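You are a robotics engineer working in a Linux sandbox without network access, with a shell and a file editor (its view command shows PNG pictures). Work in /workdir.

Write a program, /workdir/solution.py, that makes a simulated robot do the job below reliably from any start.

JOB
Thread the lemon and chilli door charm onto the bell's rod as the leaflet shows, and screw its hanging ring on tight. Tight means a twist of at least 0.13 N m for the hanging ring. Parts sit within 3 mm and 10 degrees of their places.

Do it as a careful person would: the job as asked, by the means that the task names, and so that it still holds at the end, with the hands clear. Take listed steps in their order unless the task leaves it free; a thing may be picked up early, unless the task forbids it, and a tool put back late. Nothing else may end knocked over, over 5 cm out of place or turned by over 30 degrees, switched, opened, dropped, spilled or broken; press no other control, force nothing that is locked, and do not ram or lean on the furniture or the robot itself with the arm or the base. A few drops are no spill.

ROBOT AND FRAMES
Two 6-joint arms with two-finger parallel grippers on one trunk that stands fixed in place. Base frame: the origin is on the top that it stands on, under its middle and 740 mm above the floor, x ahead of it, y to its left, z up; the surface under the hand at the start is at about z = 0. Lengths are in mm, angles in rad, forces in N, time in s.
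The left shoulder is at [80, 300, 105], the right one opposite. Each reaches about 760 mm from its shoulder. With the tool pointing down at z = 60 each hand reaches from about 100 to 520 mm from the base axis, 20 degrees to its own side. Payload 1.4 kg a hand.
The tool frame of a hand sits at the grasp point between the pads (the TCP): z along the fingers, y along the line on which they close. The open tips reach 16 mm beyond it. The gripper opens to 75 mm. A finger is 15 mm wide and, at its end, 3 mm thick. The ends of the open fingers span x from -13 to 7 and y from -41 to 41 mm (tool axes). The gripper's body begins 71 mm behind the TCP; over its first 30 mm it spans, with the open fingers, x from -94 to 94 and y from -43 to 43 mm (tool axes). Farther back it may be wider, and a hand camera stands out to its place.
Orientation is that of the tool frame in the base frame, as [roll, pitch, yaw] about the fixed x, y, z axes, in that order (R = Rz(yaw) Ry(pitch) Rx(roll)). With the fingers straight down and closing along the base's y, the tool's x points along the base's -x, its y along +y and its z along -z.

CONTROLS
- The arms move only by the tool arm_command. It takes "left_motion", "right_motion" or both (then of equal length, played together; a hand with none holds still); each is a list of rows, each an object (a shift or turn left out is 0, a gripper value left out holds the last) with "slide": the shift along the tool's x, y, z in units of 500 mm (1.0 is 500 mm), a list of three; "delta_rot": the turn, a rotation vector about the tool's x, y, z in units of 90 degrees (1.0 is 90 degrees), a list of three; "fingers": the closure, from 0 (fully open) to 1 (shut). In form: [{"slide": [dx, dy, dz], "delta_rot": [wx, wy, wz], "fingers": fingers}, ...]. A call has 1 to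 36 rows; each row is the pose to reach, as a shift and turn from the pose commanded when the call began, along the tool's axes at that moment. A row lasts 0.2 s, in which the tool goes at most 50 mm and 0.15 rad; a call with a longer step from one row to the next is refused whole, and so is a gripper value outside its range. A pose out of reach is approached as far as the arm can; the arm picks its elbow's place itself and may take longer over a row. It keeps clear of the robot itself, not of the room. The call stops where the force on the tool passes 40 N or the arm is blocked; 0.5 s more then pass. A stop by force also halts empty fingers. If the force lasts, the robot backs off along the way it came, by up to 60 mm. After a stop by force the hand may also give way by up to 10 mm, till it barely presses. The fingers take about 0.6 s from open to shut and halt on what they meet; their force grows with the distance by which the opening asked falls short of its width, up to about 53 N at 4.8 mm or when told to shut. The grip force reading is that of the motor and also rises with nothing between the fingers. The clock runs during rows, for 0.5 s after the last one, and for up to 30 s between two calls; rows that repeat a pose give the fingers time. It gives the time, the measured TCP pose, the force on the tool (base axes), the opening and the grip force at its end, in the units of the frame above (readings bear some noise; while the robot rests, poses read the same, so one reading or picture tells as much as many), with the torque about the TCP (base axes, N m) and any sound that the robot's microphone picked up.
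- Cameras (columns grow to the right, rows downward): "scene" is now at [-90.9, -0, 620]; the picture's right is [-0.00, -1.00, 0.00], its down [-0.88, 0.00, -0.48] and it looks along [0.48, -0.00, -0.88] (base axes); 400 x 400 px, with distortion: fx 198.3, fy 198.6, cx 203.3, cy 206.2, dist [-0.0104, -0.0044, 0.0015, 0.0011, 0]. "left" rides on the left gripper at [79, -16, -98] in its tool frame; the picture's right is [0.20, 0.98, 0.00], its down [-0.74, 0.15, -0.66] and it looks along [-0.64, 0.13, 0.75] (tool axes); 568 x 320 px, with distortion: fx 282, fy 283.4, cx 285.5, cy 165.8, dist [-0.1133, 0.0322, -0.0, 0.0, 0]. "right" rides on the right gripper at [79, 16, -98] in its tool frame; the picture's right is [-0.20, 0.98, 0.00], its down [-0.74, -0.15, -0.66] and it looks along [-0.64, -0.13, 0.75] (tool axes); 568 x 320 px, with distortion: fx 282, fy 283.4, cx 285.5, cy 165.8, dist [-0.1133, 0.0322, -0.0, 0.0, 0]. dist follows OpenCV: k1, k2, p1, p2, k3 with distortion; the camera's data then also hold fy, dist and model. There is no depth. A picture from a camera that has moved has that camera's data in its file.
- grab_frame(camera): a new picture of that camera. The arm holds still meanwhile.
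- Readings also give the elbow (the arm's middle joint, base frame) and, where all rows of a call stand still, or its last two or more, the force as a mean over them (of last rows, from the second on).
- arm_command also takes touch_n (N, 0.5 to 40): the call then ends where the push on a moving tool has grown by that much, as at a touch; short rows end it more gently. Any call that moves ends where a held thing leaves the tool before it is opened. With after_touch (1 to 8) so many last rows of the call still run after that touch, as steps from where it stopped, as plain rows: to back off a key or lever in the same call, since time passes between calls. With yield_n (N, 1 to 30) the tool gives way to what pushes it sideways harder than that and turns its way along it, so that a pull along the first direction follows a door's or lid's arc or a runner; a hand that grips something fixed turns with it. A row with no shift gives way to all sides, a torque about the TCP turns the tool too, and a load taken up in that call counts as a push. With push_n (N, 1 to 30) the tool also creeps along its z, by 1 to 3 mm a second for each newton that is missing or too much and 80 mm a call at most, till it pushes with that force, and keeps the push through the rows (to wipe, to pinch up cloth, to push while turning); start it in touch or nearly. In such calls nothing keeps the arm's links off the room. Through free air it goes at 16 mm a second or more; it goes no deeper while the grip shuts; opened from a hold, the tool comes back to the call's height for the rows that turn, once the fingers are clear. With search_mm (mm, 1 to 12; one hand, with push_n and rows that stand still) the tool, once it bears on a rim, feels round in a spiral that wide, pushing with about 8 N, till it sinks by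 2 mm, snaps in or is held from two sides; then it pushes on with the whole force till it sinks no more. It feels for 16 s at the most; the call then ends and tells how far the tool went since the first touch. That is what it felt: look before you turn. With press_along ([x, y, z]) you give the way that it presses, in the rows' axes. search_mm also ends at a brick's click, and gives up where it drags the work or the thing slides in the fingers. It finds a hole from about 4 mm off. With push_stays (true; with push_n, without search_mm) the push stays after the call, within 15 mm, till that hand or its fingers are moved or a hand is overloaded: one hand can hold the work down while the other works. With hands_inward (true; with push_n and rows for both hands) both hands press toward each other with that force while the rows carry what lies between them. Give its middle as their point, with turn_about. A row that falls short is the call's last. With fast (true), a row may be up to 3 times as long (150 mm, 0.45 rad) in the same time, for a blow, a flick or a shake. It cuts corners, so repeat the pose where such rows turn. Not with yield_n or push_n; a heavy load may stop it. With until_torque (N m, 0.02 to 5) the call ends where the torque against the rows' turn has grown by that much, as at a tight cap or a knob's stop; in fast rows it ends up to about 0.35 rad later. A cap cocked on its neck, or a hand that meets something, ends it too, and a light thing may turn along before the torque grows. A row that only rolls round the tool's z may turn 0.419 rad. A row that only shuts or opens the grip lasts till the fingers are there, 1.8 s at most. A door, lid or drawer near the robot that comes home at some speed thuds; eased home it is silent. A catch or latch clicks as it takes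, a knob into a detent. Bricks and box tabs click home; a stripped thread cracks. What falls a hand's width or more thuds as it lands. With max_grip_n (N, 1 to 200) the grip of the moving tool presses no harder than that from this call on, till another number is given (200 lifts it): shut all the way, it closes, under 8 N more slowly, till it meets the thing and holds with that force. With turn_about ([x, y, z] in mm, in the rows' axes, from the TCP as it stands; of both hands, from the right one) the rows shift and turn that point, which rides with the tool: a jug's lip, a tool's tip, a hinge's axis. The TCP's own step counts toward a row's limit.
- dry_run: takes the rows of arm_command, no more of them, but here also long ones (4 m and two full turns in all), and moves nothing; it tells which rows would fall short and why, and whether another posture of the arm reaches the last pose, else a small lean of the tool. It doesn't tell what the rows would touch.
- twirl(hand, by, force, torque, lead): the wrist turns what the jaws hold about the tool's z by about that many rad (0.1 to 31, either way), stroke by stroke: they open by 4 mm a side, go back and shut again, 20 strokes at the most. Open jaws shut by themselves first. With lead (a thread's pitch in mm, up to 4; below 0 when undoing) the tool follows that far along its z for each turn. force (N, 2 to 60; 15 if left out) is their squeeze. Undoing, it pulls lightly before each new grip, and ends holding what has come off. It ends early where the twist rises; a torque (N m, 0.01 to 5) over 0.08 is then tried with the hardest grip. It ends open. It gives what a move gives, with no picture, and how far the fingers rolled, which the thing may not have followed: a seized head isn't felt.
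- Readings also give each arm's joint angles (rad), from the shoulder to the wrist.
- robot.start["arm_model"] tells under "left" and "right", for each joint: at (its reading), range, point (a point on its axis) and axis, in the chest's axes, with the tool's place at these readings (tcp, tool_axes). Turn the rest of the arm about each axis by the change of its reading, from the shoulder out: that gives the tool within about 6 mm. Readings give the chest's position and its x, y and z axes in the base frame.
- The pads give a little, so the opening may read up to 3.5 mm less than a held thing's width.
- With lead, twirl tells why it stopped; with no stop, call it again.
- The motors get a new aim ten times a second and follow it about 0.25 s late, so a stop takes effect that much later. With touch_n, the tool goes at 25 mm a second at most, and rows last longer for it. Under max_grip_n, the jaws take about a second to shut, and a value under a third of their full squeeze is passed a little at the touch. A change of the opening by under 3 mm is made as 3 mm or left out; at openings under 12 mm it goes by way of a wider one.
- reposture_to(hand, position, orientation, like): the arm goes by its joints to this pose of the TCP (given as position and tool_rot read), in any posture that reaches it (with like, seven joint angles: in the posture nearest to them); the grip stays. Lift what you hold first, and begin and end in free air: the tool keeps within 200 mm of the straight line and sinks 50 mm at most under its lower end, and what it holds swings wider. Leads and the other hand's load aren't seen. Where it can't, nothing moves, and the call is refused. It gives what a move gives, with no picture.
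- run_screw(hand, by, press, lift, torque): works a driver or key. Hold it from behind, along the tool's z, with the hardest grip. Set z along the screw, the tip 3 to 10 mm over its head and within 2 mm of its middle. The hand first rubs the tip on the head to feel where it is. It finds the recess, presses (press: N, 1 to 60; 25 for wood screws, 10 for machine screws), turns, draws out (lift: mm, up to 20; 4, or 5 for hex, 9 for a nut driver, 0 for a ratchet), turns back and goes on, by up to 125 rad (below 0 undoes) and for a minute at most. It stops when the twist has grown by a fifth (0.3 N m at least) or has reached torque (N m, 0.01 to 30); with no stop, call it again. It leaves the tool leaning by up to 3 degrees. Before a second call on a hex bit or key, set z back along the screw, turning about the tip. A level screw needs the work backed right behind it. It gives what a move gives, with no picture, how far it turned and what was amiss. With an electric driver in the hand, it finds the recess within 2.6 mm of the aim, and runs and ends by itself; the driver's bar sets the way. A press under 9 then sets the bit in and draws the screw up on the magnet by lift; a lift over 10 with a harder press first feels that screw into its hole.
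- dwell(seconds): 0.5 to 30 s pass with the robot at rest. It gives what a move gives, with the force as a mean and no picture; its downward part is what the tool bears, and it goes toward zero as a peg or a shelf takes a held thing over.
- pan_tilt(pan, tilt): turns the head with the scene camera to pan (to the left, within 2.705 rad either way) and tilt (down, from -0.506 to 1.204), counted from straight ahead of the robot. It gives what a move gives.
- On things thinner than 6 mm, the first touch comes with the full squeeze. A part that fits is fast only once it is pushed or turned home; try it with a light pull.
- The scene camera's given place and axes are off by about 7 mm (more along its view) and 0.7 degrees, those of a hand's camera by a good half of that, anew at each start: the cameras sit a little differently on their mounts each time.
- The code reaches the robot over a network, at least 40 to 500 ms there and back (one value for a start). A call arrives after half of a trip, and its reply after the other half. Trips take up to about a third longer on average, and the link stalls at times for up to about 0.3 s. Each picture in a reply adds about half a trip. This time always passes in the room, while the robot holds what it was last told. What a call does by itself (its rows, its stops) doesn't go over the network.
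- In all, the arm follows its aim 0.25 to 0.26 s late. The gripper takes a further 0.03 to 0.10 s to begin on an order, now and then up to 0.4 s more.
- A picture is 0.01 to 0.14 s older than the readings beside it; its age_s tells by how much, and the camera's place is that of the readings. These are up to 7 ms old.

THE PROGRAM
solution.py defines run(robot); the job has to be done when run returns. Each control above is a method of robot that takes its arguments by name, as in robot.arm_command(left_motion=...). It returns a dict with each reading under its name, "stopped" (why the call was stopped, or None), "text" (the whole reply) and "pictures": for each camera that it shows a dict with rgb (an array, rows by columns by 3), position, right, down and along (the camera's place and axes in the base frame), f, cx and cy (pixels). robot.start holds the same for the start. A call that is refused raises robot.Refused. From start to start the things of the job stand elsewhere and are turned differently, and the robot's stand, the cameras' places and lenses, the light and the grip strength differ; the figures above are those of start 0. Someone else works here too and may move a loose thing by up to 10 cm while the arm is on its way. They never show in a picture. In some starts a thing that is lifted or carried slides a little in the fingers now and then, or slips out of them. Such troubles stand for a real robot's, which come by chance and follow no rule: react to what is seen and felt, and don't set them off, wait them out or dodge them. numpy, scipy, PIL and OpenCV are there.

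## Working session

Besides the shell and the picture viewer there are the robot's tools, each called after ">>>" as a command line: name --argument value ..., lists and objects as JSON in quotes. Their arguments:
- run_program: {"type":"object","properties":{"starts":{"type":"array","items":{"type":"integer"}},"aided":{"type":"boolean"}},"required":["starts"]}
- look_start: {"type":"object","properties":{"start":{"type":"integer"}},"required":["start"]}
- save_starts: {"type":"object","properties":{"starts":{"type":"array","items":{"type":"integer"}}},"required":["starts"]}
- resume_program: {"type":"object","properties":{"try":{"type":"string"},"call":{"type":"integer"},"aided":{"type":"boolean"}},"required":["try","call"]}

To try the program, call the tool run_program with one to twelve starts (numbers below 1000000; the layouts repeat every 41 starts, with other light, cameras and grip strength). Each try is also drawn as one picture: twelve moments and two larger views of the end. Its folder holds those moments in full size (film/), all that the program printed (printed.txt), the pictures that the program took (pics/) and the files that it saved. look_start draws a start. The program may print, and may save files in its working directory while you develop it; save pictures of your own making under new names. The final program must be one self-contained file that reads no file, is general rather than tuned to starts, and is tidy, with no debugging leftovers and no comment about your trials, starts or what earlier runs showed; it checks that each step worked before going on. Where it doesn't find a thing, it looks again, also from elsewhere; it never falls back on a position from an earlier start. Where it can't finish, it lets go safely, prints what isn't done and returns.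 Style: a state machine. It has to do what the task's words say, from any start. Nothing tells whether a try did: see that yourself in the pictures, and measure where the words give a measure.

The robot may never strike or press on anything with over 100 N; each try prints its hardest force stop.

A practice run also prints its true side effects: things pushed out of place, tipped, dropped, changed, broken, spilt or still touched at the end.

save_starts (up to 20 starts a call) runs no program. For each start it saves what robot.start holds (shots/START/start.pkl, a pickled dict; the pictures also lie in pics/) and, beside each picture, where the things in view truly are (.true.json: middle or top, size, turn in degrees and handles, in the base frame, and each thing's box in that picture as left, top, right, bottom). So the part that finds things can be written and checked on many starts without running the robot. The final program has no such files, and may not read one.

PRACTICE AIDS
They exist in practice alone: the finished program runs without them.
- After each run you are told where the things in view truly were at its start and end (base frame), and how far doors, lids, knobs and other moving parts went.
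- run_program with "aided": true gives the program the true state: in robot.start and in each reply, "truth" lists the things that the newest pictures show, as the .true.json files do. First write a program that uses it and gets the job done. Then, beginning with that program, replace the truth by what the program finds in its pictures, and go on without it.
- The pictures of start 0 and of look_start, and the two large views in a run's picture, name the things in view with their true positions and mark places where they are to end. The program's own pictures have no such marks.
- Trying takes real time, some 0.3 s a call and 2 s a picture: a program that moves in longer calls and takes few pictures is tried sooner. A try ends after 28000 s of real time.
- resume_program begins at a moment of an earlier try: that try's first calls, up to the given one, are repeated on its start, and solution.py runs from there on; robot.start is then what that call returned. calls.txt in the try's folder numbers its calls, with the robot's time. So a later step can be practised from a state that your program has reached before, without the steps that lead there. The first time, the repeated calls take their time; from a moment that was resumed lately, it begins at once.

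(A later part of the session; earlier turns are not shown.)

```bash
cd /workdir && cat src/80_plan*
```

```text
# ------------------------------------------------------------------------------ planning grasps

# Ways to hold a part: the tool's pose in the part's frame, the part's width there, and a cost.
Grips = namedtuple("Grips", "tool width cost")
# A free way to a part: the tool's poses from above down to it, the opening, and how cramped it is.
Reach = namedtuple("Reach", "arm frame way width opening cost", defaults=[0.0])
# A free way down the rod: the part's pose over its top, and how far it can be lowered from there.
Descent = namedtuple("Descent", "merit top depth")

PAD = np.array([0.5, 0, 10.0])        # the spot of the fingertips that meets a small part
HOVER = 62.0                          # how high over a part the hand starts down to it
TIP_GAP = 8.0                         # how high over the rod's tip a part is lined up
MOST_FALL = 58.0                      # how far a part may slide down the rod by itself
LEEWAY = 0.035                        # how far plans keep from the joints' limits
MAKESHIFT = 3.0                       # a grip of this cost serves only to move a part on the table
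LET_GO = 12.0                         # how much wider than a threaded part the fingers open


def grips_for(kind):
    deep = np.array([-2.0, 0, 4]) if kind is LEMON else PAD

    def across(point, spin, tilts, width, cost=0.0, lean=0.0, pad=deep):
        tilt = np.arange(*tilts, 5 if cost < MAKESHIFT else 10) * DEG
        R = rot(Z, spin * DEG) @ rot(X, lean * DEG) @ tool_axes(0, tilt)
        rows.extend((T, width, cost) for T in pose(R, point - turned(R, pad)))

    rows = []
    if kind is RING:
        for lean in (0, -20, 20, -40, 40):
            across(EYE_MIDDLE, 90, (35, 150), 29.8, abs(lean) / 25, lean)
        for off in (-24, -12, 12, 24):
            across(EYE_MIDDLE, 90 + off, (35, 115), 5.6 + 24.2 * np.cos(off * DEG), abs(off) / 12)
        for off, lean in itertools.product(range(-72, 73, 12), range(-24, 25, 12)):
            across(-1 * Z, 90 + off, (40, 171), 14.9, MAKESHIFT + abs(lean) / 12, lean)
        for side, off in itertools.product((-90, 90), (0, -15, 15)):
            across(EYE_MIDDLE - 6.5 * rot(Y, off * DEG)[:, 2], 90, (10, 171), 42.4,
                   MAKESHIFT + 0.5 + abs(off) / 15, side + off)
    elif kind is LEMON:
        across(0 * Z, 90, (-80, 101), 45.0)
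        for lean, width in [(20, 46.0), (45, 48.5), (70, 50.0), (90, 50.0)]:
            across(0 * Z, 90, (30, 151), width, MAKESHIFT + np.sin(2 * lean * DEG), lean)
        for lean in range(-30, 31, 10):
            across(0 * Z, 90, (-80, 101), 45 + abs(lean) / 20, MAKESHIFT + 1.5, lean, PAD)
    elif kind is BEAD:
        across(0 * Z, 90, (-80, 101), 23.0)
        across(0 * Z, 90, (90, 91), 16.0, MAKESHIFT, 90)
    else:
        for spin in (0, 180):
            across(0.35 * Y, spin, (-25, 50), 16.6)
            for k in range(2, 7):
                bend = heading(POD[k + 1] - POD[k - 1]) / DEG
                for lean in (-12, 0, 12) if k % 2 else range(0, 360, 12):
                    across(POD[k, :3], spin + bend, (-20, 45), 2 * POD[k, 3],
                           MAKESHIFT + abs(POD[k, 0]) / 30, lean)
    return Grips(*map(np.array, zip(*rows)))


def ease(arm, q, least=LEEWAY):
    """A merit from 0 down for keeping off the joints' limits; hopeless where too near."""
    leeway = arm.leeway(q)
    stretch = ramp(norm(place(arm.reading(q)) - arm.point[1]), 420, 650)
    return np.where(leeway > least, -2 * ramp(leeway, 0.25, LEEWAY) ** 2 - stretch, -np.inf)


def uprightness(tools):
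    """A merit from 0 down for how the tool is turned at the table; hopeless where too flat."""
    merit = -3 * np.abs(tools[..., 2, 1]) - 2 * ramp(tools[..., 2, 2], -0.9, -0.7)
    steep = (tools[..., 2, 2] < -0.6) & (np.abs(tools[..., 2, 1]) < 0.6) & (tools[..., 2, 0] < 0.7)
    return np.where(steep, merit, -np.inf)


def best_first(merit, most):
    """The indices of the most promising entries of an array, the best first."""
    order = np.argsort(-merit, axis=None)[:most]
    return [np.unravel_index(k, merit.shape) for k in order if np.isfinite(merit.flat[k])]


def plan_nudge(room, part, turn):
    """An arm, and the way on which its shut fingers push a threaded chilli round by one end."""
    def spun(angles):
        return about(place(room.rod), rot(Z, np.sign(turn) * angles))

    end, aside, tilt, roll = grid(range(3), *(np.arange(*span) * DEG for span in
                                              [(-75, 76, 15), (50, 111, 10), (-90, 91, 45)]))
    points = mapped(part.pose, np.array([POD[8], POD[7], STEM[1]])[end, :3])
    R = tool_axes(heading(place(room.rod) - points) + aside, tilt) @ rot(Z, roll)
    tools = pose(R, points - turned(R, 12 * Z))
    angles = np.r_[np.linspace(-12 * DEG, abs(turn), 6), abs(turn) - 10 * DEG]
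    best = -np.inf, None, None
    for arm in room.arms:
        merit = ease(arm, arm.solve(spun(angles - 8 * DEG)[:, None] @ tools)).min(axis=0)
        for (k,) in best_first(merit, 200):
            behind = spun(np.arange(-45, 1) * DEG) @ tools[k]
            touch = np.argmax(ball_gap(moved_balls(behind, hand_balls(arm.side, 0)),
                                       part.balls()) < 0)
            arc = spun(angles) @ behind[touch]
            way = np.array([arc[0] @ pose(p=-45 * Z), *arc, arc[-1] @ pose(p=-45 * Z)])
            q = arm.solve(way)
            spare = room.spare(arm, q, 0, [part]).min()
            value = min(spare, 5) + ease(arm, q).min()
            if touch > 0 and spare > 0 and value > best[0]:
                best = value, arm, way
    if best[1] is None:
        raise Setback(f"the {part.kind.name} can't be reached on the rod")
    return best[1:]


class Planner:
    """Finds ways to bring one step's part onto the rod.  The idle arm is taken to be parked."""

    def __init__(self, room, step):
        self.room, self.step, self.kind = room, step, step.kind
        self.grips = grips_for(step.kind)
        self.rests = step.kind.rests[[0, 2] if step.kind.round else [0]]    # for laying it down
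        self.slack = 0.0              # how far the margins are narrowed, for want of room
        self.failures = []            # the reaches on which a part could not be picked up
        self.onward = {arm: np.array([self.descent(arm, tool, width).merit if cost < MAKESHIFT
                                      else -np.inf for tool, width, cost in zip(*self.grips)])
                       for arm in room.arms}

    def gap(self, arm, tools, width, part=None, carried=None):
        """The room to spare round the arm; carried is the part's pose in the tool frame."""
        carried = None if carried is None else moved_balls(carried, self.kind.balls)
        return self.room.spare(arm, arm.solve(tools), width, [part], carried, self.slack)

    def tip_in_sight(self, arm, tools):
        """A merit from 0 down for how well the hand's camera sees the rod's tip past the parts."""
        gap = sight_gap(place(tools @ arm.lens), mapped(self.room.rod, (ROD_TOP - 4) * Z),
                        np.vstack([part.balls() for part in self.room.threaded]))
        return np.where(gap > 0.5, -2 * ramp(gap, 4, 0.5), -np.inf)

    def descent(self, arm, grip, width, leeway=LEEWAY):
        """The best way down the rod with a grip."""
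        step = self.step
        spins = np.arange(24) * 15 * DEG if step.yaw is None else np.array([step.yaw])
        top = ROD_TOP + TIP_GAP + self.kind.half
        full = top - step.seat
        depths = np.linspace(0, full, int(full / 12) + 2)
        tops = self.room.on_rod(top, spins)
        tools = shifted((tops @ grip)[:, None], -depths[:, None] * Z)
        q = arm.solve(tools)
        along = np.minimum.accumulate(ease(arm, q, leeway), axis=1) - 1.2 * np.abs(q[:, :1, 5])
        if self.kind is RING:
            along += self.tip_in_sight(arm, tools[:, :1])
        needed = np.argmax(full - depths <= (0 if self.kind is RING else MOST_FALL))
        best = Descent(-np.inf, None, 0.0)
        for (k,) in best_first(along[:, needed], 3):
            free = np.isfinite(along[k]) & (self.gap(arm, tools[k], width + LET_GO) > 0)
            last = np.argmin(np.r_[free, False]) - 1
            merit = along[k, last] - (full - depths[last]) / 30
            if last >= needed and merit > best.merit:
                best = Descent(merit, tops[k], depths[last])
        return best

    def regrip(self, part):
        """A way to take a part that is stuck on the rod and bring it to its seat; else None."""
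        yaws = self.room.yaw_of(part.pose) + np.arange(24 if self.kind.round else 1) * 15 * DEG
        heights = [ROD_TOP + TIP_GAP + self.kind.half, part.pose[2, 3], self.step.seat]
        frames = np.array([self.room.on_rod(heights, yaw) for yaw in yaws])
        tools = frames[:, None] @ self.grips.tool[:, None]
        merit = np.array([ease(arm, arm.solve(tools)).min(axis=-1) - self.grips.cost
                          for arm in self.room.arms])
        for a, f, g in best_first(merit, 60):
            arm, way, width = self.room.arms[a], tools[f, g], self.grips.width[g]
            if self.gap(arm, straight_line(way[0], way[2], 12, 1), width + LET_GO, part).min() > 0:
                return Reach(arm, frames[f, 1], way, width, width + LET_GO)
        return None

    def way_down(self, arm, part, frame, tool, width):
        """A free way to the part as it would lie at frame; None if there is none."""
        own = moved_balls(frame, self.kind.balls)
        goals = shifted(tool, np.arange(5)[:, None] * unit(Z - tool[2, 1] * tool[:3, 1]))
        free = self.gap(arm, goals, width + 5, part) > 0
        if free.any():
            free &= self.gap(arm, goals, width, part) > 0
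            fingers = moved_balls(goals, hand_balls(arm.side, width + 3))
            free &= ball_gap(fingers, own) > -0.3 - 1.5 * self.slack
        if not free.any():
            return None
        options = [(lift / 4 + (16 - spare) / 8, lift, spare) for spare in (16, 10, 6) for lift
                   in np.flatnonzero(free & (self.gap(arm, goals, width + spare + 3, part) > 0))]
        cost, lift, spare = min(options + [(4.0, np.argmax(free), 5)])
        goal, opening = goals[lift], min(width + spare, FULL_OPENING)
        near, carried = shifted(goal, 16 * Z), inverse(goal) @ frame
        snug = min(0, self.room.gap(own[None] + [0, 0, 8, 0], skip=[part])[0] - 3)
        outward = unit((place(goal) - arm.point[0]) * [1, 1, 0])
        for turn, way in itertools.product(np.array([0, 15, 30]) * DEG, range(3)):
            R = axes(goal) @ rot(Y, turn)
            way_up = [-R[:, 2] / max(-R[2, 2], 0.7), Z, Z + 0.6 * outward][way]
            above = pose(R, place(near) + (HOVER - 16) * way_up)
            path = np.concatenate([straight_line(goal, near, 8.1, 1),
                                   straight_line(near, above, 15, 0.15)])
            if (arm.leeway(arm.solve(path)).min() > 0.03
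                    and self.gap(arm, path, opening + 3 * (spare > 5), part).min() > 0
                    and self.gap(arm, path[1:], width, part, carried).min() > snug):
                return Reach(arm, frame, [above, near, goal], width, opening, cost)
        return None

    def low_merit(self, arm, tools):
        """A merit for tool poses at the table, as far as the arm alone decides."""
        merit = uprightness(tools)
        steep = np.isfinite(merit)
        merit[steep] += ease(arm, arm.solve(tools[steep]))
        return merit

    def failures_at(self, part):
        return [reach for reach in self.failures if norm(place(reach.frame - part.pose)) < 15]

    def picks(self, part, bonus, most, slack=0.0):
        """Free ways to a part with their merits, the best first; ways like failed ones lose."""
        T = part.pose
        if self.kind.round:
            T = pose(rot(Z, heading(T[:3, 2]) + np.pi / 2) @ rot(X, angle_between(Z, T[:3, 2])),
                     place(T))
        frames = T @ look_alikes(self.kind, 24)
        tools = frames[:, None] @ self.grips.tool
        merit = np.array([self.low_merit(arm, tools) + bonus[arm] - self.grips.cost
                          for arm in self.room.arms])
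        for reach in self.failures_at(part):
            turn = norm(step_between(reach.way[-1], tools)[..., 3:])
            merit[self.room.arms.index(reach.arm)] -= 1 + 2 * ramp(turn, 0.8, 0)
        found, self.slack = [], slack
        for a, f, g in best_first(merit, int(1500 * (1 + slack))):
            arm, width = self.room.arms[a], self.grips.width[g]
            reach = self.way_down(arm, part, frames[f], tools[f, g], width)
            if reach:
                found.append((merit[a, f, g] - reach.cost, reach))
                if len(found) == most:
                    break
        self.slack = 0.0
        return sorted(found, key=lambda pick: -pick[0])

    def pick_for_rod(self, part):
        """The best way to take a part so that it can go straight onto the rod, with its merit."""
        return (self.picks(part, self.onward, 8) + [(-np.inf, None)])[0]

    def rest_places(self, part):
        """Poses on the open table from which a part may go on to the rod: frames and merits."""
        spots = self.room.open_spots(part, 62 if self.kind in CHILLIES else 48)
        turns = pose(rot(Z, np.arange(24) * 15 * DEG))[:, None] @ self.rests
        poses = shifted(turns.reshape(-1, 4, 4)[None], spots[:, None]).reshape(-1, 4, 4)
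        frames = poses[:, None] @ look_alikes(self.kind, 2)
        ways = [(arm, g, onward[g]) for arm, onward in self.onward.items()
                for g in np.flatnonzero(np.isfinite(onward) & (self.grips.cost == 0))]
        merit = np.array([self.low_merit(arm, frames @ self.grips.tool[g]) + onward
                          for arm, g, onward in ways]).reshape(len(ways), *frames.shape[:2])
        checked = {}

        def leads_on(k):
            if k not in checked:
                checked[k] = any(self.way_down(ways[w][0], part, frames[k, f],
                                               frames[k, f] @ self.grips.tool[ways[w][1]],
                                               self.grips.width[ways[w][1]])
                                 for w, f in best_first(merit[:, k], 1))
            return checked[k]

        return frames, merit.max(axis=(0, 2), initial=-np.inf), leads_on

    def set_down(self, arm, part, grip, width, places):
        """The best way to lay the held part down in one of the places, with its merit."""
        frames, onward, leads_on = places
        merit, hopeful = np.full(frames.shape[:2], -np.inf), np.isfinite(onward)
        way = norm(place(frames[hopeful]) - place(part.pose))
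        merit[hopeful] = (self.low_merit(arm, frames[hopeful] @ grip) + onward[hopeful, None]
                          - way / 800)
        for k in best_first(merit, 40):
            reach = leads_on(k[0]) and self.way_down(arm, part, frames[k], frames[k] @ grip, width)
            if reach:
                return merit[k] - reach.cost, reach
        return -np.inf, None

    def picks_for_table(self, part, slack):
        """Ways to take a part so that it can be laid down better, the best first."""
        places, options = self.rest_places(part), []
        rests = (self.rests[:, None] @ look_alikes(self.kind, 2)).reshape(-1, 1, 4, 4)
        at_rest = uprightness(rests @ self.grips.tool).max(axis=0, initial=-8)
        for merit, reach in self.picks(part, dict.fromkeys(self.room.arms, at_rest), 40, slack):
            grip = inverse(reach.frame) @ reach.way[-1]
            merit += max(self.set_down(reach.arm, part, grip, reach.width, places)[0], -25)
            options.append((merit, reach))
        return sorted(options, key=lambda option: -option[0])

    def picks_for_passing(self, part, slack):
        """Ways to take a chilli that lies rolled over so that the other hand can right it.

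        The fingers take one end, best by two flat sides, and have their narrow edge to the rest.
        """
        if abs(part.roll()) < 60 * DEG:
            return []
        tools = self.grips.tool
        by_end = mapped(tools, PAD)[:, 0] * np.sign(tools[:, 0, 0]) < -15
        roll = np.abs(np.arctan2(tools[:, 1, 2], -tools[:, 2, 2]))
        firmness = self.grips.width / 2 - 5 * np.abs(np.sin(2 * roll))
        bonus = np.where(by_end & (roll > 65 * DEG), firmness, -np.inf)
        return self.picks(part, dict.fromkeys(self.room.arms, bonus), 10, slack)

    def passing(self, giver, rng, count=3000):
        """How the other hand takes a held chilli right side up.

        Returns the giver's way, from where it holds the chilli out, and the taker's reach.
        """
        room, grips, taker = self.room, self.grips, self.room.other(giver)
        hands = moved_balls(giver.grasp @ grips.tool, hand_balls(taker.side, giver.width))
        between = ball_gap(hands, hand_balls(giver.side, giver.width)) - ARM_MARGIN
        useful = np.flatnonzero((uprightness(grips.tool) > -0.5) & (between > 3))
        spots = rng.uniform([100, -150, 100], [420, 150, 330], (count, 3))
        aside, tilt, roll = rng.uniform([-1, 0.6, -2], [1, 2, 2], (count, 3)).T
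        R = tool_axes(heading(spots - giver.point[0]) + aside, tilt) @ rot(Z, roll)
        offers, back = pose(R, spots), pose(p=np.outer([0, -30, -60], Z))
        given = offers[:, None] @ back
        taken = ((offers @ giver.grasp)[:, None] @ grips.tool[useful])[:, :, None] @ back
        q_given, q_taken = giver.solve(given), taker.solve(taken)
        merit = ease(giver, q_given).min(axis=-1) - spots[:, 2] / 100
        merit = merit[:, None] + ease(taker, q_taken).min(axis=-1) + between[useful] / 8
        for k, g in best_first(merit, 600):
            width = grips.width[useful[g]]
            apart = ball_gap(arm_balls(taker, q_taken[k, g], width, as_read=True),
                             arm_balls(giver, q_given[k], giver.width, as_read=True)[0])
            if (apart.min() > ARM_MARGIN + 2
                    and room.clearance(giver, q_given[k], taker.parked).min() > TRAVEL_MARGIN
                    and room.clearance(taker, q_taken[k, g], giver.parked).min() > TRAVEL_MARGIN):
                return given[k], Reach(taker, offers[k] @ giver.grasp, taken[k, g, ::-1], width,
                                       width + 24)
        raise Setback(f"the {self.kind.name} can't be passed to the other hand")
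```

```bash
cd /workdir && cat src/90_job.py
```

```text
# ------------------------------------------------------------------------------ the job

class State(enum.Enum):
    SURVEY = enum.auto()              # find the big things from the head
    CALIBRATE = enum.auto()           # find the arms' errors by looking at the block
    FIND = enum.auto()                # find and measure the next part, and plan its way
    PICK = enum.auto()
    CHECK_GRASP = enum.auto()         # see how it sits in the fingers
    PASS_OVER = enum.auto()           # give a chilli that lay rolled over to the other hand
    LAY_DOWN = enum.auto()            # put it where it can be taken better
    LINE_UP = enum.auto()
    THREAD = enum.auto()
    CHECK = enum.auto()               # see how it sits on the rod
    PUSH_DOWN = enum.auto()           # free a part that is stuck above its seat
    STRAIGHTEN = enum.auto()          # turn the threaded chillies as the leaflet shows them
    RUN_DOWN = enum.auto()            # screw the ring down till it is seated
    TIGHTEN = enum.auto()
    SQUARE_UP = enum.auto()           # turn the charm on till it faces as it did
    RECOVER = enum.auto()
    GIVE_UP = enum.auto()
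    CLEAR = enum.auto()               # take the hands away
    DONE = enum.auto()


class Job:
    """The state machine.  Each state is a method that returns the next state."""

    HEAD_POSES = [(0, 1.07), (0.25, 1.0), (-0.25, 1.0), (0, 0.85)]
    MOST_SETBACKS, MOST_STRAIGHTENINGS, MOST_STROKES = 24, 20, 30
    MOST_ASKEW = 5 * DEG
    SLACKS = 0, 0.35, 0.7, 1, 1.3, 2, 2.6, 3.2, 3.8

    def __init__(self, robot):
        self.rig = Rig(robot)
        self.room, self.scout = self.rig.room, Scout(self.rig)
        self.hands = Hands(self.rig, self.scout)
        self.count = 0                # steps whose part has been seen in its place
        self.setbacks = 0             # failures and detours since the last progress
        self.straightenings = 0
        self.failed = None            # the state that met the last setback
        self.last_seen = None         # where the present part was laid down or lost
        self.planner = self.part = self.reach = self.descent = self.screwing = None
        self.purpose = None           # the state for which the present grip is meant
        self.facing = None            # the top chilli's yaw before the ring was turned
        self.tight = False
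        self.remarks = []

    def run(self):
        state = State.SURVEY
        while state is not State.DONE:
            try:
                state = getattr(self, state.name.lower())()
            except Setback as setback:
                print(f"{state.name}: {setback}")
                self.setbacks += setback.weight
                if state is not State.RECOVER:
                    self.failed = state
                state = State.RECOVER
            if self.setbacks > self.MOST_SETBACKS:
                self.setbacks, state = 0, State.GIVE_UP

    @property
    def step(self):
        return STEPS[self.count]

    def survey(self):
        rig, room = self.rig, self.room
        if self.setbacks:
            rig.turn_head(*self.HEAD_POSES[self.setbacks % len(self.HEAD_POSES)])
        find_furniture(rig.look_from_head(), room, rig.rng)
        room.choose_parking()
        for arm in room.arms:
            rig.park(arm)
        find_furniture(rig.look_from_head(), room, rig.rng)
        if (room.board is None or room.tray is None) and self.setbacks < 3:
            raise Setback("the board or the tray is not in sight")
        return State.CALIBRATE

    def calibrate(self):
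        rig, room, sightings = self.rig, self.room, []
        for arm in room.arms:
            rig.park(room.other(arm))
            sightings += filter(None, [sight_fingers(rig, arm)])
            visited, wanted = [], len(sightings) + 6
            while len(sightings) < wanted:
                q = block_viewpoint(rig, arm, visited)
                if q is None or len(visited) == 10:
                    raise Setback(f"the {arm.name} hand's camera does not find the block")
                visited.append(q)
                rig.travel(arm, q)
                sightings += filter(None, [sight_block(rig, arm)])
                if len(sightings) > wanted - 6:
                    misfits = calibrate(room, sightings)
        if np.median(misfits) > 8:
            raise Setback("the sightings of the block do not agree")
        views = [s.view for s in sightings if s.q is not None]
        for s in sightings:
            if s.q is not None:
                s.view.pose, s.view.spread = s.arm.tool(s.q) @ s.arm.lens, View.SPREAD
        refine_furniture(views, room, rig.rng)
        self.setbacks = room.caution = 0
        return State.FIND

    def find(self):
        room, kind = self.room, self.step.kind
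        if self.planner is None or self.planner.step is not self.step:
            self.planner = Planner(room, self.step)
        planner = self.planner
        home = room.tray if kind in CHILLIES else room.board
        near = place(room.block if home is None else home)
        parts = self.scout.search(kind, near if self.last_seen is None else self.last_seen)
        parts.sort(key=lambda part: -planner.pick_for_rod(part)[0])
        for part in parts:
            self.part = self.scout.inspect(part)
            self.reach = planner.pick_for_rod(self.part)[1]
            # After two failures the straight way and the detours take turns.
            if self.reach and self.reach.cost < 3 and len(planner.failures_at(self.part)) % 4 < 2:
                self.purpose = State.LINE_UP
                return State.PICK
            detours = {State.PASS_OVER: planner.picks_for_passing,
                       State.LAY_DOWN: planner.picks_for_table}
            for slack, self.purpose in itertools.product(self.SLACKS, detours):
                for _, self.reach in detours[self.purpose](self.part, slack):
                    if self.rig.permits(self.reach):
                        return State.PICK
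        raise Setback(f"no {kind.name} can be taken as it lies")

    def pick(self):
        try:
            self.hands.pick(self.part, self.reach)
        except Setback:
            self.planner.failures.append(self.reach)
            raise
        return State.CHECK_GRASP

    def check_grasp(self):
        """A part that doesn't show well is taken anew; failing that, both cameras try for it."""
        shows = self.hands.measure_grasp(self.reach.arm)
        if self.purpose is State.LINE_UP and not shows and self.setbacks < 12:
            return State.LAY_DOWN
        return self.purpose

    def pass_over(self):
        way, reach = self.planner.passing(self.reach.arm, self.rig.rng)
        try:
            self.hands.pass_over(way, reach)
        finally:
            if reach.arm.load:
                self.reach, self.purpose = reach, State.LAY_DOWN
        return State.CHECK_GRASP

    def lay_down(self):
        arm, part, planner = self.reach.arm, self.part, self.planner
        _, reach = planner.set_down(arm, part, inverse(arm.grasp), self.reach.width,
                                    planner.rest_places(part))
        if reach:
            self.hands.lay_down(reach)
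        else:
            self.hands.put_away(arm)
        self.last_seen = place(part.pose)
        self.setbacks += 1
        return State.FIND

    def line_up(self):
        arm = self.reach.arm
        self.descent = self.planner.descent(arm, inverse(arm.grasp), self.reach.width, 0.01)
        if self.descent.top is None:
            return State.LAY_DOWN
        self.hands.line_up(arm, self.descent)
        return State.THREAD

    def thread(self):
        self.hands.thread(self.reach.arm, self.descent)
        if self.screwing:
            self.screwing.run = 0.0
        return State.CHECK

    def check(self):
        room, step = self.room, self.step
        seen = self.scout.inspect_rod(step, self.reach.arm)
        if seen is None:
            room.threaded.pop()
            room.seen[:], self.last_seen = False, place(room.rod)
            raise Setback(f"the {step.kind.name} is not on the rod")
        self.part = room.threaded[-1] = seen
        if seen.pose[2, 3] > step.seat + 5 + self.setbacks / 6:
            return State.PUSH_DOWN
        self.count, self.last_seen = self.count + 1, None
        if step.kind is RING:
            return State.STRAIGHTEN
        self.setbacks = room.caution = 0
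        askew = abs(self.turn_wanted(step, seen)) > self.MOST_ASKEW
        return State.STRAIGHTEN if askew else State.FIND

    def turn_wanted(self, step, part):
        return 0.0 if step.yaw is None else wrap(step.yaw - self.room.yaw_of(part.pose))

    def push_down(self):
        reach = self.planner.regrip(self.part)
        if reach is None:
            raise Setback(f"the {self.part.kind.name} can't be reached on the rod")
        self.hands.push_down(reach)
        self.setbacks += 1
        return State.CHECK

    def straighten(self):
        """Nudge the lowest chilli that is askew; those above it may ride along."""
        onward = State.FIND if self.count < len(STEPS) else State.RUN_DOWN
        self.straightenings += 1
        if self.straightenings > self.MOST_STRAIGHTENINGS:
            self.remarks.append("the chillies may not all be turned as the leaflet shows")
            return onward
        for step, part in self.scout.inspect_chillies(self.reach.arm):
            turn = np.clip(self.turn_wanted(step, part), -35 * DEG, 35 * DEG)
            if abs(turn) > self.MOST_ASKEW:
                self.hands.nudge(*plan_nudge(self.room, part, turn))
                part.pose = part.pose @ pose(rot(Z, turn))
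                return State.STRAIGHTEN
        return onward

    def run_down(self):
        screwing = self.screwing = self.screwing or Screwing(self.rig)
        screwing.sight()
        if self.facing is None:
            self.facing = self.room.yaw_of(screwing.chilli.pose)
        for _ in range(self.MOST_STROKES):
            twist, turn = screwing.stroke(-np.pi)
            if turn > -12 * DEG:
                screwing.idle_twist.append(twist)
            elif screwing.run > 4 * np.pi or screwing.gap_below() < 1.5:
                return State.TIGHTEN
            else:
                for _ in range(4):
                    screwing.stroke(np.pi)
                raise Setback("the ring bound before it was down")
        raise Setback("the ring does not run down its thread")

    def tighten(self):
        screwing = self.screwing
        for push in (15, 18, 20):
            for _ in range(3):
                if not screwing.lies_for_tightening():
                    screwing.stroke(-np.pi, 0.5)
            twist, turn = screwing.stroke(-np.pi, push)
            twist -= np.median(screwing.idle_twist or [0.12])
            if turn < -15 * DEG and twist > 1.3 * TIGHT_NM:
                self.tight = True
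                return State.SQUARE_UP
        raise Setback(f"the ring took a twist of only {twist:.2f} N m")

    def square_up(self):
        screwing = self.screwing
        if not screwing.arm.way_out:
            screwing.sight()
        for strokes in range(10):
            turn = wrap(self.facing + RING_DRAG - self.room.yaw_of(screwing.chilli.pose))
            if abs(turn) < (2 + strokes / 4) * DEG:
                return State.CLEAR
            screwing.stroke(turn - 2 * np.pi * (turn > 20 * DEG), 0.5)
        raise Setback("the charm does not turn to face as it did")

    def recover(self):
        """Get the hands out of close quarters, and go on from what is in them and on the rod."""
        rig, room = self.rig, self.room
        if self.failed in (State.SURVEY, State.CALIBRATE):
            return State.SURVEY
        for arm in room.arms:
            if arm.load and arm.width < (7 if self.failed is State.THREAD else 2):
                self.note_loss(arm)
            rig.withdraw(arm)
        for arm in room.arms:
            if arm.load and arm.width > arm.held_width - 4 and self.setbacks % 3:
                return State.CHECK_GRASP
            if arm.load:
                self.hands.put_away(arm)
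                self.last_seen = place(self.part.pose)
        if self.tight:
            return State.SQUARE_UP
        self.count = min(self.count, len(STEPS) - 1)
        return State.CHECK if len(room.threaded) > self.count else State.FIND

    def note_loss(self, arm):
        """A part that slipped out lies anywhere below, or on the rod if it was lost over it."""
        self.last_seen = place(arm.tool() @ arm.grasp) * [1, 1, 0]
        self.room.seen[:] = False
        if norm(self.last_seen - place(self.room.rod)) < 12:
            self.rig.set_opening(arm, arm.held_width + LET_GO + 1)
            self.hands.hand_over_to_rod(arm)
        arm.load = None

    def give_up(self):
        for arm in 3 * self.room.arms:
            if arm.load:
                with contextlib.suppress(Setback):
                    self.hands.put_away(arm)
        self.remarks += [f"step {number}, the {step.kind.name}, is not on the rod"
                         for number, step in enumerate(STEPS, 1)
                         if number > len(self.room.threaded)]
        self.remarks.append("the charm is turned askew" if self.tight else "the ring is not tight")
        return State.CLEAR

    def clear(self):
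        for arm in self.room.arms if self.room.block is not None else []:
            try:
                self.rig.park(arm)
            except Setback as setback:
                self.remarks.append(f"a hand may not be clear: {setback}")
        for remark in self.remarks:
            print("Not done:", remark)
        if not self.remarks:
            print("The charm is threaded and its ring is tight.")
        return State.DONE


def run(robot):
    Job(robot).run()
```

```bash
cd /workdir && cat src/85_hands.py
```

```text
# ------------------------------------------------------------------------------ handling parts

IN_HAND = (2.5, 0.4, 2.5, 2.5 * DEG, 7 * DEG, 2.5 * DEG)      # spread of a grasp, in tool axes
MOST_LAG = 8.0                                                # of a free hand behind its command
LOW_SHAKE = np.array([1.0, 1.0, 0.3])
PECKS = 2 * np.array([0 * X, X, -X, Y, -Y])                   # where a hole is tried for the rod


class Hands:
    """Picks parts up, lays them down and threads them."""

    def __init__(self, rig, scout):
        self.rig, self.scout, self.room = rig, scout, rig.room

    def go_down(self, arm, above, near, goal):
        """Lower the tool to a goal close over the table.  Returns by how much it falls short."""
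        arm.way_out = [near, above]
        if not self.rig.glide(arm, near, goal, mm=8, shake=LOW_SHAKE):
            raise Setback(f"the {arm.name} hand was stopped on its way down")
        return place(goal) - place(arm.tool())

    def sight_below(self, part, reach):
        """The part's pose as the hand that hovers over it sees it."""
        def merit(body):
            return body.support - norm(place(body.pose - reach.frame)) / 50

        view, kind, bodies = self.rig.look(reach.arm).pin(), part.kind, []
        for shift in np.vstack([0 * Z, hoop(0 * Z, Z, 6, 6)]) - 0.7 * part.sunk * Z:
            bodies.append(Body(kind.shapes + kind.mouths, shifted(reach.frame, shift),
                               (3, 3, 1, 0.005, 0.005, 2 * DEG)))
            fit(bodies[-1:], [view], (8, 6, 4, 3, 2))
        body = max(bodies, key=merit)
        if merit(body) < 0.43 or norm(place(body.pose - reach.frame)) > 11:
            self.room.forget(part)
            self.scout.take_stock(view)
            raise Setback(f"the {kind.name} is not where it lay")
        return body.pose

    def pick(self, part, reach):
        rig, arm, kind = self.rig, reach.arm, part.kind
        rig.park(self.room.other(arm))
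        rig.travel(arm, arm.solve(reach.way[0]))
        rig.set_opening(arm, reach.opening)
        seen = self.sight_below(part, reach)
        above, near, goal = seen @ inverse(reach.frame) @ reach.way
        miss = self.go_down(arm, above, near, goal)
        if miss[2] < -6:
            self.room.forget(part)
            raise Setback(f"the fingers met something on their way to the {kind.name}")
        if norm(miss) > 0.9:
            rig.glide(arm, shifted(rig.aimed_at(arm), np.clip(miss, -2, 2)), shake=0.6 * LOW_SHAKE)
        rig.grip(arm)
        if not -5 < arm.width - reach.width < 2:
            rig.set_opening(arm, reach.opening)
            self.room.forget(part)
            raise Setback(f"the fingers did not close on the {kind.name}")
        miss = (place(goal) - place(arm.tool())) @ axes(goal)
        arm.grasp = shifted(inverse(goal) @ seen, miss * [1, 0, 1])
        arm.load, arm.held_width = part, arm.width
        self.room.loose.remove(part)
        rig.withdraw(arm)
        self.check_load(arm)

    def check_load(self, arm):
        if arm.width < arm.held_width - 4:
            raise Setback(f"the {arm.load.kind.name} slipped out of the fingers")

    def held_body(self, arm, slide=np.zeros(6)):
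        """The held part; the hand's shadow may turn any of it nearly black."""
        kind = arm.load.kind
        shapes = [Shape(lambda rgb, lit=shape.colour: np.maximum(lit(rgb), shade(rgb)),
                        [shape.corners[piece] for piece in shape.pieces]) for shape in kind.shapes]
        spread = np.array(IN_HAND) * ([1, 1, 1, 0.3, 0.12, 0.3] if kind is LEMON else 1)
        return Body(shapes, arm.tool() @ nudged(arm.grasp, slide), spread, axes(arm.tool()))

    def measure_grasp(self, arm):
        """See in the hand's own camera how the part sits in the fingers; False if it can't."""
        self.check_load(arm)
        view, bodies = self.rig.look(arm).pin(), []
        for x, z, pitch in [(0, 0, 0), *itertools.product((-5, 5), (-4, 5), (-0.3, 0, 0.3))]:
            bodies.append(self.held_body(arm, np.array([x, 0, z, 0, pitch, 0])))
            fit(bodies[-1:], [view], (10, 7, 5, 3, 2))
            if bodies[-1].support > 0.75:
                break
        body = max(bodies, key=lambda body: body.support + 0.15 * (body is bodies[0]))
        if body.support > 0.5:
            arm.grasp = inverse(arm.tool()) @ body.pose
        return body.support > 0.5

    def headroom(self, arm, tools):
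        """How high the lowest spot of the hand and its load is, for each of the tool's poses."""
        balls = moved_balls(tools, np.vstack([moved_balls(arm.grasp, arm.load.kind.balls),
                                              hand_balls(arm.side, arm.width)]))
        return np.min(balls[..., 2] - balls[..., 3], axis=-1)

    def lay_down(self, reach):
        """Bring the held part into light touch with the table, and let go of it."""
        rig, arm, part = self.rig, reach.arm, reach.arm.load
        rig.park(self.room.other(arm))
        rig.travel(arm, arm.solve(reach.way[0]))
        self.measure_grasp(arm)
        above, near, goal = reach.way
        goal = shifted(goal, -self.headroom(arm, goal) * Z)
        self.go_down(arm, above, near, shifted(goal, -3.5 * Z))
        self.check_load(arm)
        part.pose, arm.load = goal @ arm.grasp, None
        self.room.loose.append(part)
        rig.set_opening(arm, reach.opening)
        rig.withdraw(arm)

    def put_away(self, arm):
        """Lay the held part down on any open spot of the table, as low as the grasp allows."""
        spots = self.room.open_spots(arm.load, 70, unseen=True)
        tools = pose(tool_axes(0, np.arange(-20, 46, 5) * DEG))
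        tools = shifted(tools, -self.headroom(arm, tools)[:, None] * Z)
        tool = tools[np.argmin(place(tools @ arm.grasp)[:, 2] + 5 * tools[:, 2, 2])]
        goals = pose(rot(Z, heading(spots - arm.point[0])), spots) @ tool
        above = arm.solve(shifted(goals, (SAFE_HEIGHT + 20) * Z))
        known = cdist(spots, TABLE_SPOTS[self.room.seen]).min(axis=1, initial=1) < 1
        merit = ease(arm, above) + known - norm(spots - place(arm.tool())) / 400
        for height in (8, 40):
            low = arm.solve(shifted(goals, height * Z))
            merit[(self.room.spare(arm, low, arm.width, []) < 0) | (arm.leeway(low) < 0.05)] -= 9
        self.rig.park(self.room.other(arm))
        q = self.rig.first_free(arm, above, merit)
        if q is None:
            raise Setback(f"there is no room to put the {arm.load.kind.name} down")
        way = shifted(arm.tool(q), -np.array([[0], [SAFE_HEIGHT], [SAFE_HEIGHT + 20]]) * Z)
        arm.held_width = arm.width
        self.lay_down(Reach(arm, None, way, arm.width, arm.width + 16))

    def pass_over(self, way, reach):
        """One hand holds its part out, the other takes it, and the first backs off on its way."""
        rig, taker, giver = self.rig, reach.arm, self.room.other(reach.arm)
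        rig.park(taker)
        rig.travel(giver, giver.solve(way[0]))
        rig.set_opening(taker, reach.opening)
        rig.travel(taker, taker.solve(reach.way[0]))
        self.check_load(giver)
        taker.way_out = [reach.way[0]]
        if not rig.glide(taker, reach.way[-1], mm=6, shake=0.9):
            raise Setback(f"the {taker.name} hand was stopped on its way to the other")
        rig.grip(taker)
        if abs(taker.width - reach.width) > 4:
            rig.set_opening(taker, reach.opening)
            raise Setback(f"the fingers did not close on the {giver.load.kind.name}")
        rig.set_opening(giver, reach.opening)
        taker.load, giver.load, giver.way_out = giver.load, None, [way[-1]]
        taker.grasp, taker.held_width = inverse(reach.way[-1]) @ reach.frame, taker.width
        rig.withdraw(giver)
        rig.withdraw(taker)

    def post_watcher(self, arm, tools):
        """Put the other hand's camera where it sees the rod's top across the own camera's view."""
        rig, watcher = self.rig, self.room.other(arm)
        tip = mapped(self.room.rod, ROD_TOP * Z)
        rig.set_opening(watcher, FULL_OPENING)
        q = rig.viewpoints(watcher, tip, (175, 250), (35, 70), (10, 22), 22, 4000)
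        sight = tip - place(watcher.tool(q) @ watcher.lens)
        own = heading(tip - place(tools[0] @ arm.lens))
        points = np.vstack([mapped(tools[0] @ arm.grasp, arm.load.kind.shapes[0].corners[::7]),
                            np.linspace(tip, tip - 20 * Z, 20)])
        merit = (np.abs(np.sin(heading(sight) - own)) - norm(sight) / 400
                 - 1.5 * np.abs(unit(sight)[:, 2] + 0.12)
                 + 3 * rig.would_show(watcher, q, points).mean(axis=1))
        post = rig.first_free(watcher, q, merit, np.vstack([arm.q, arm.solve(tools)]))
        if post is None:
            raise Setback("there is no place from which to watch the rod")
        rig.travel(watcher, post)

    def sight_on_rod(self, arm, doubt):
        """Fit the held part and the rod in both hands' pictures, relative to the holding hand.

        The doubt is the spread of the rod's known place.
        """
        self.check_load(arm)
        room, watcher = self.room, self.room.other(arm)
        own, side = self.rig.look(arm).pin(), self.rig.look(watcher)
        side.spread, hidden = np.repeat([2, 0.4 * DEG], 3), side.hidden
        hand = [mapped(arm.tool(), piece) for piece in hand_pieces(arm.width)]
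        part = self.held_body(arm)
        step = STEPS[len(room.threaded)]
        rod = Body(rod_shapes(min(step.seat - step.kind.half + 8, ROD_TOP - 9)), room.rod,
                   (doubt, doubt, doubt, 0.03 * DEG, 0.03 * DEG, 1e-4))
        for margin, reaches in ((6, (9, 7, 5, 4)), (2, (3, 2, 2))):
            side.hidden = hidden | side.cover(hand, margin)
            side.pose = fit([part, rod], [own, side], reaches)[1]
        if part.support < 0.45 or rod.support < 0.4:
            raise Setback(f"the {arm.load.kind.name} and the rod don't show as expected")
        arm.grasp, room.rod = inverse(arm.tool()) @ part.pose, rod.pose
        return part.pose

    def over_rod(self, arm, top):
        """The tool's pose that holds the part upright over the rod, turned as in top."""
        spot = mapped(self.room.rod, (ROD_TOP + TIP_GAP + arm.load.kind.half) * Z)
        return pose(axes(top), spot) @ inverse(arm.grasp)

    def line_up(self, arm, descent):
        """Bring the part's hole right over the rod's tip."""
        rig, kind = self.rig, arm.load.kind
        tool = self.over_rod(arm, descent.top)
        # A chilli first waits beside the rod, where it does not hide it.
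        asides = np.outer([-24, 24], descent.top[:3, 1]) if kind in CHILLIES else [4 * Z]
        q = arm.solve(shifted(tool, np.vstack([asides, 0 * Z])))
        rig.travel(arm, q[np.argmax(np.minimum(arm.leeway(q), LEEWAY))])
        self.measure_grasp(arm)
        self.post_watcher(arm, shifted(tool, np.linspace(0, -descent.depth, 3)[:, None] * Z))
        self.sight_on_rod(arm, 2.5)
        for gain in (1, 1, 0.7, 0.6, 0.5, 0.5, 0.5):
            step = gain * step_between(arm.tool(), self.over_rod(arm, descent.top))
            arrived = rig.glide(arm, nudged(rig.aimed_at(arm), step), mm=8, shake=0.9)
            if not arrived or norm(place(arm.aim - arm.read)) > MOST_LAG:
                raise Setback(f"the {arm.name} hand is held back over the rod")
            held = self.sight_on_rod(arm, 0.6)
            miss = mapped(held, -kind.half * Z) - mapped(self.room.rod, ROD_TOP * Z)
            upright = angle_between(held[:3, 2], Z) < 2.5 * DEG
            if upright and norm(miss[:2]) < (0.6 if kind is RING else 1.1):
                return
        if norm(miss[:2]) > 1.3:
            raise Setback(f"the {kind.name} could not be lined up with the rod")

    def lower(self, arm, goal, wiggles=2):
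        """Slide the held part down the rod.  Returns whether the hand got down to the goal."""
        for shake in [0.0] + wiggles * [np.array([1.8, 1.8, 0])]:
            if not self.rig.glide(arm, goal, mm=4, shake=shake):
                return False
            lag = place(arm.tool() - goal)
            if norm(lag[:2]) > MOST_LAG:
                raise Setback(f"the {arm.name} hand strays from its way down the rod")
            if lag[2] < 4:
                return True
        return False

    def thread(self, arm, descent):
        """Lower the lined-up part down the rod, and let go of it."""
        rig, part, lined_up = self.rig, arm.load, self.rig.aimed_at(arm)
        to_seat = (lined_up @ arm.grasp)[2, 3] - STEPS[len(self.room.threaded)].seat
        depth = min(descent.depth, to_seat - 1)
        for offset in PECKS:
            top = shifted(lined_up, axes(descent.top) @ offset)
            if offset.any():
                rig.glide(arm, top, shake=0.9)
            arm.way_out = [top]
            self.check_load(arm)
            if self.lower(arm, shifted(top, -min(depth, TIP_GAP + 8) * Z), 1):
                break
            self.check_load(arm)
            rig.withdraw(arm)
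        else:
            raise Setback(f"the {part.kind.name} did not go over the rod's tip")
        if depth > TIP_GAP + 8:
            self.lower(arm, shifted(top, -depth * Z))
        rig.set_opening(arm, arm.held_width + LET_GO + 1)
        self.hand_over_to_rod(arm)
        rig.withdraw(arm)

    def hand_over_to_rod(self, arm):
        """Note that the part which was held should now sit on the rod."""
        part, arm.load = arm.load, None
        yaw = self.room.yaw_of(arm.tool() @ arm.grasp)
        part.pose = self.room.on_rod(STEPS[len(self.room.threaded)].seat, yaw)
        self.room.threaded.append(part)

    def push_down(self, reach):
        """Take a part that is stuck on the rod, and slide it down."""
        rig, arm = self.rig, reach.arm
        above, taken, seated = reach.way
        rig.park(self.room.other(arm))
        rig.set_opening(arm, reach.opening)
        rig.travel(arm, arm.solve(above))
        arm.way_out = [above]
        if not self.lower(arm, taken, 0):
            raise Setback(f"the {arm.name} hand was stopped on its way down")
        rig.grip(arm)
        try:
            self.lower(arm, seated)
        finally:
            rig.set_opening(arm, reach.opening)
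        rig.withdraw(arm)

    def nudge(self, arm, way):
        """Push a threaded chilli round; the way's last two poses lead off it."""
        rig = self.rig
        rig.park(self.room.other(arm))
        rig.grip(arm)
        rig.travel(arm, arm.solve(way[0]))
        arm.way_out = [way[1], way[0]]
        if not (rig.glide(arm, way[1], mm=6, shake=0.9) and rig.glide(arm, *way[2:-2], mm=3)):
            raise Setback(f"the {arm.name} hand was stopped on its way to the chilli")
        arm.way_out = list(way[-2:])
        rig.withdraw(arm)
        rig.set_opening(arm, FULL_OPENING)
```

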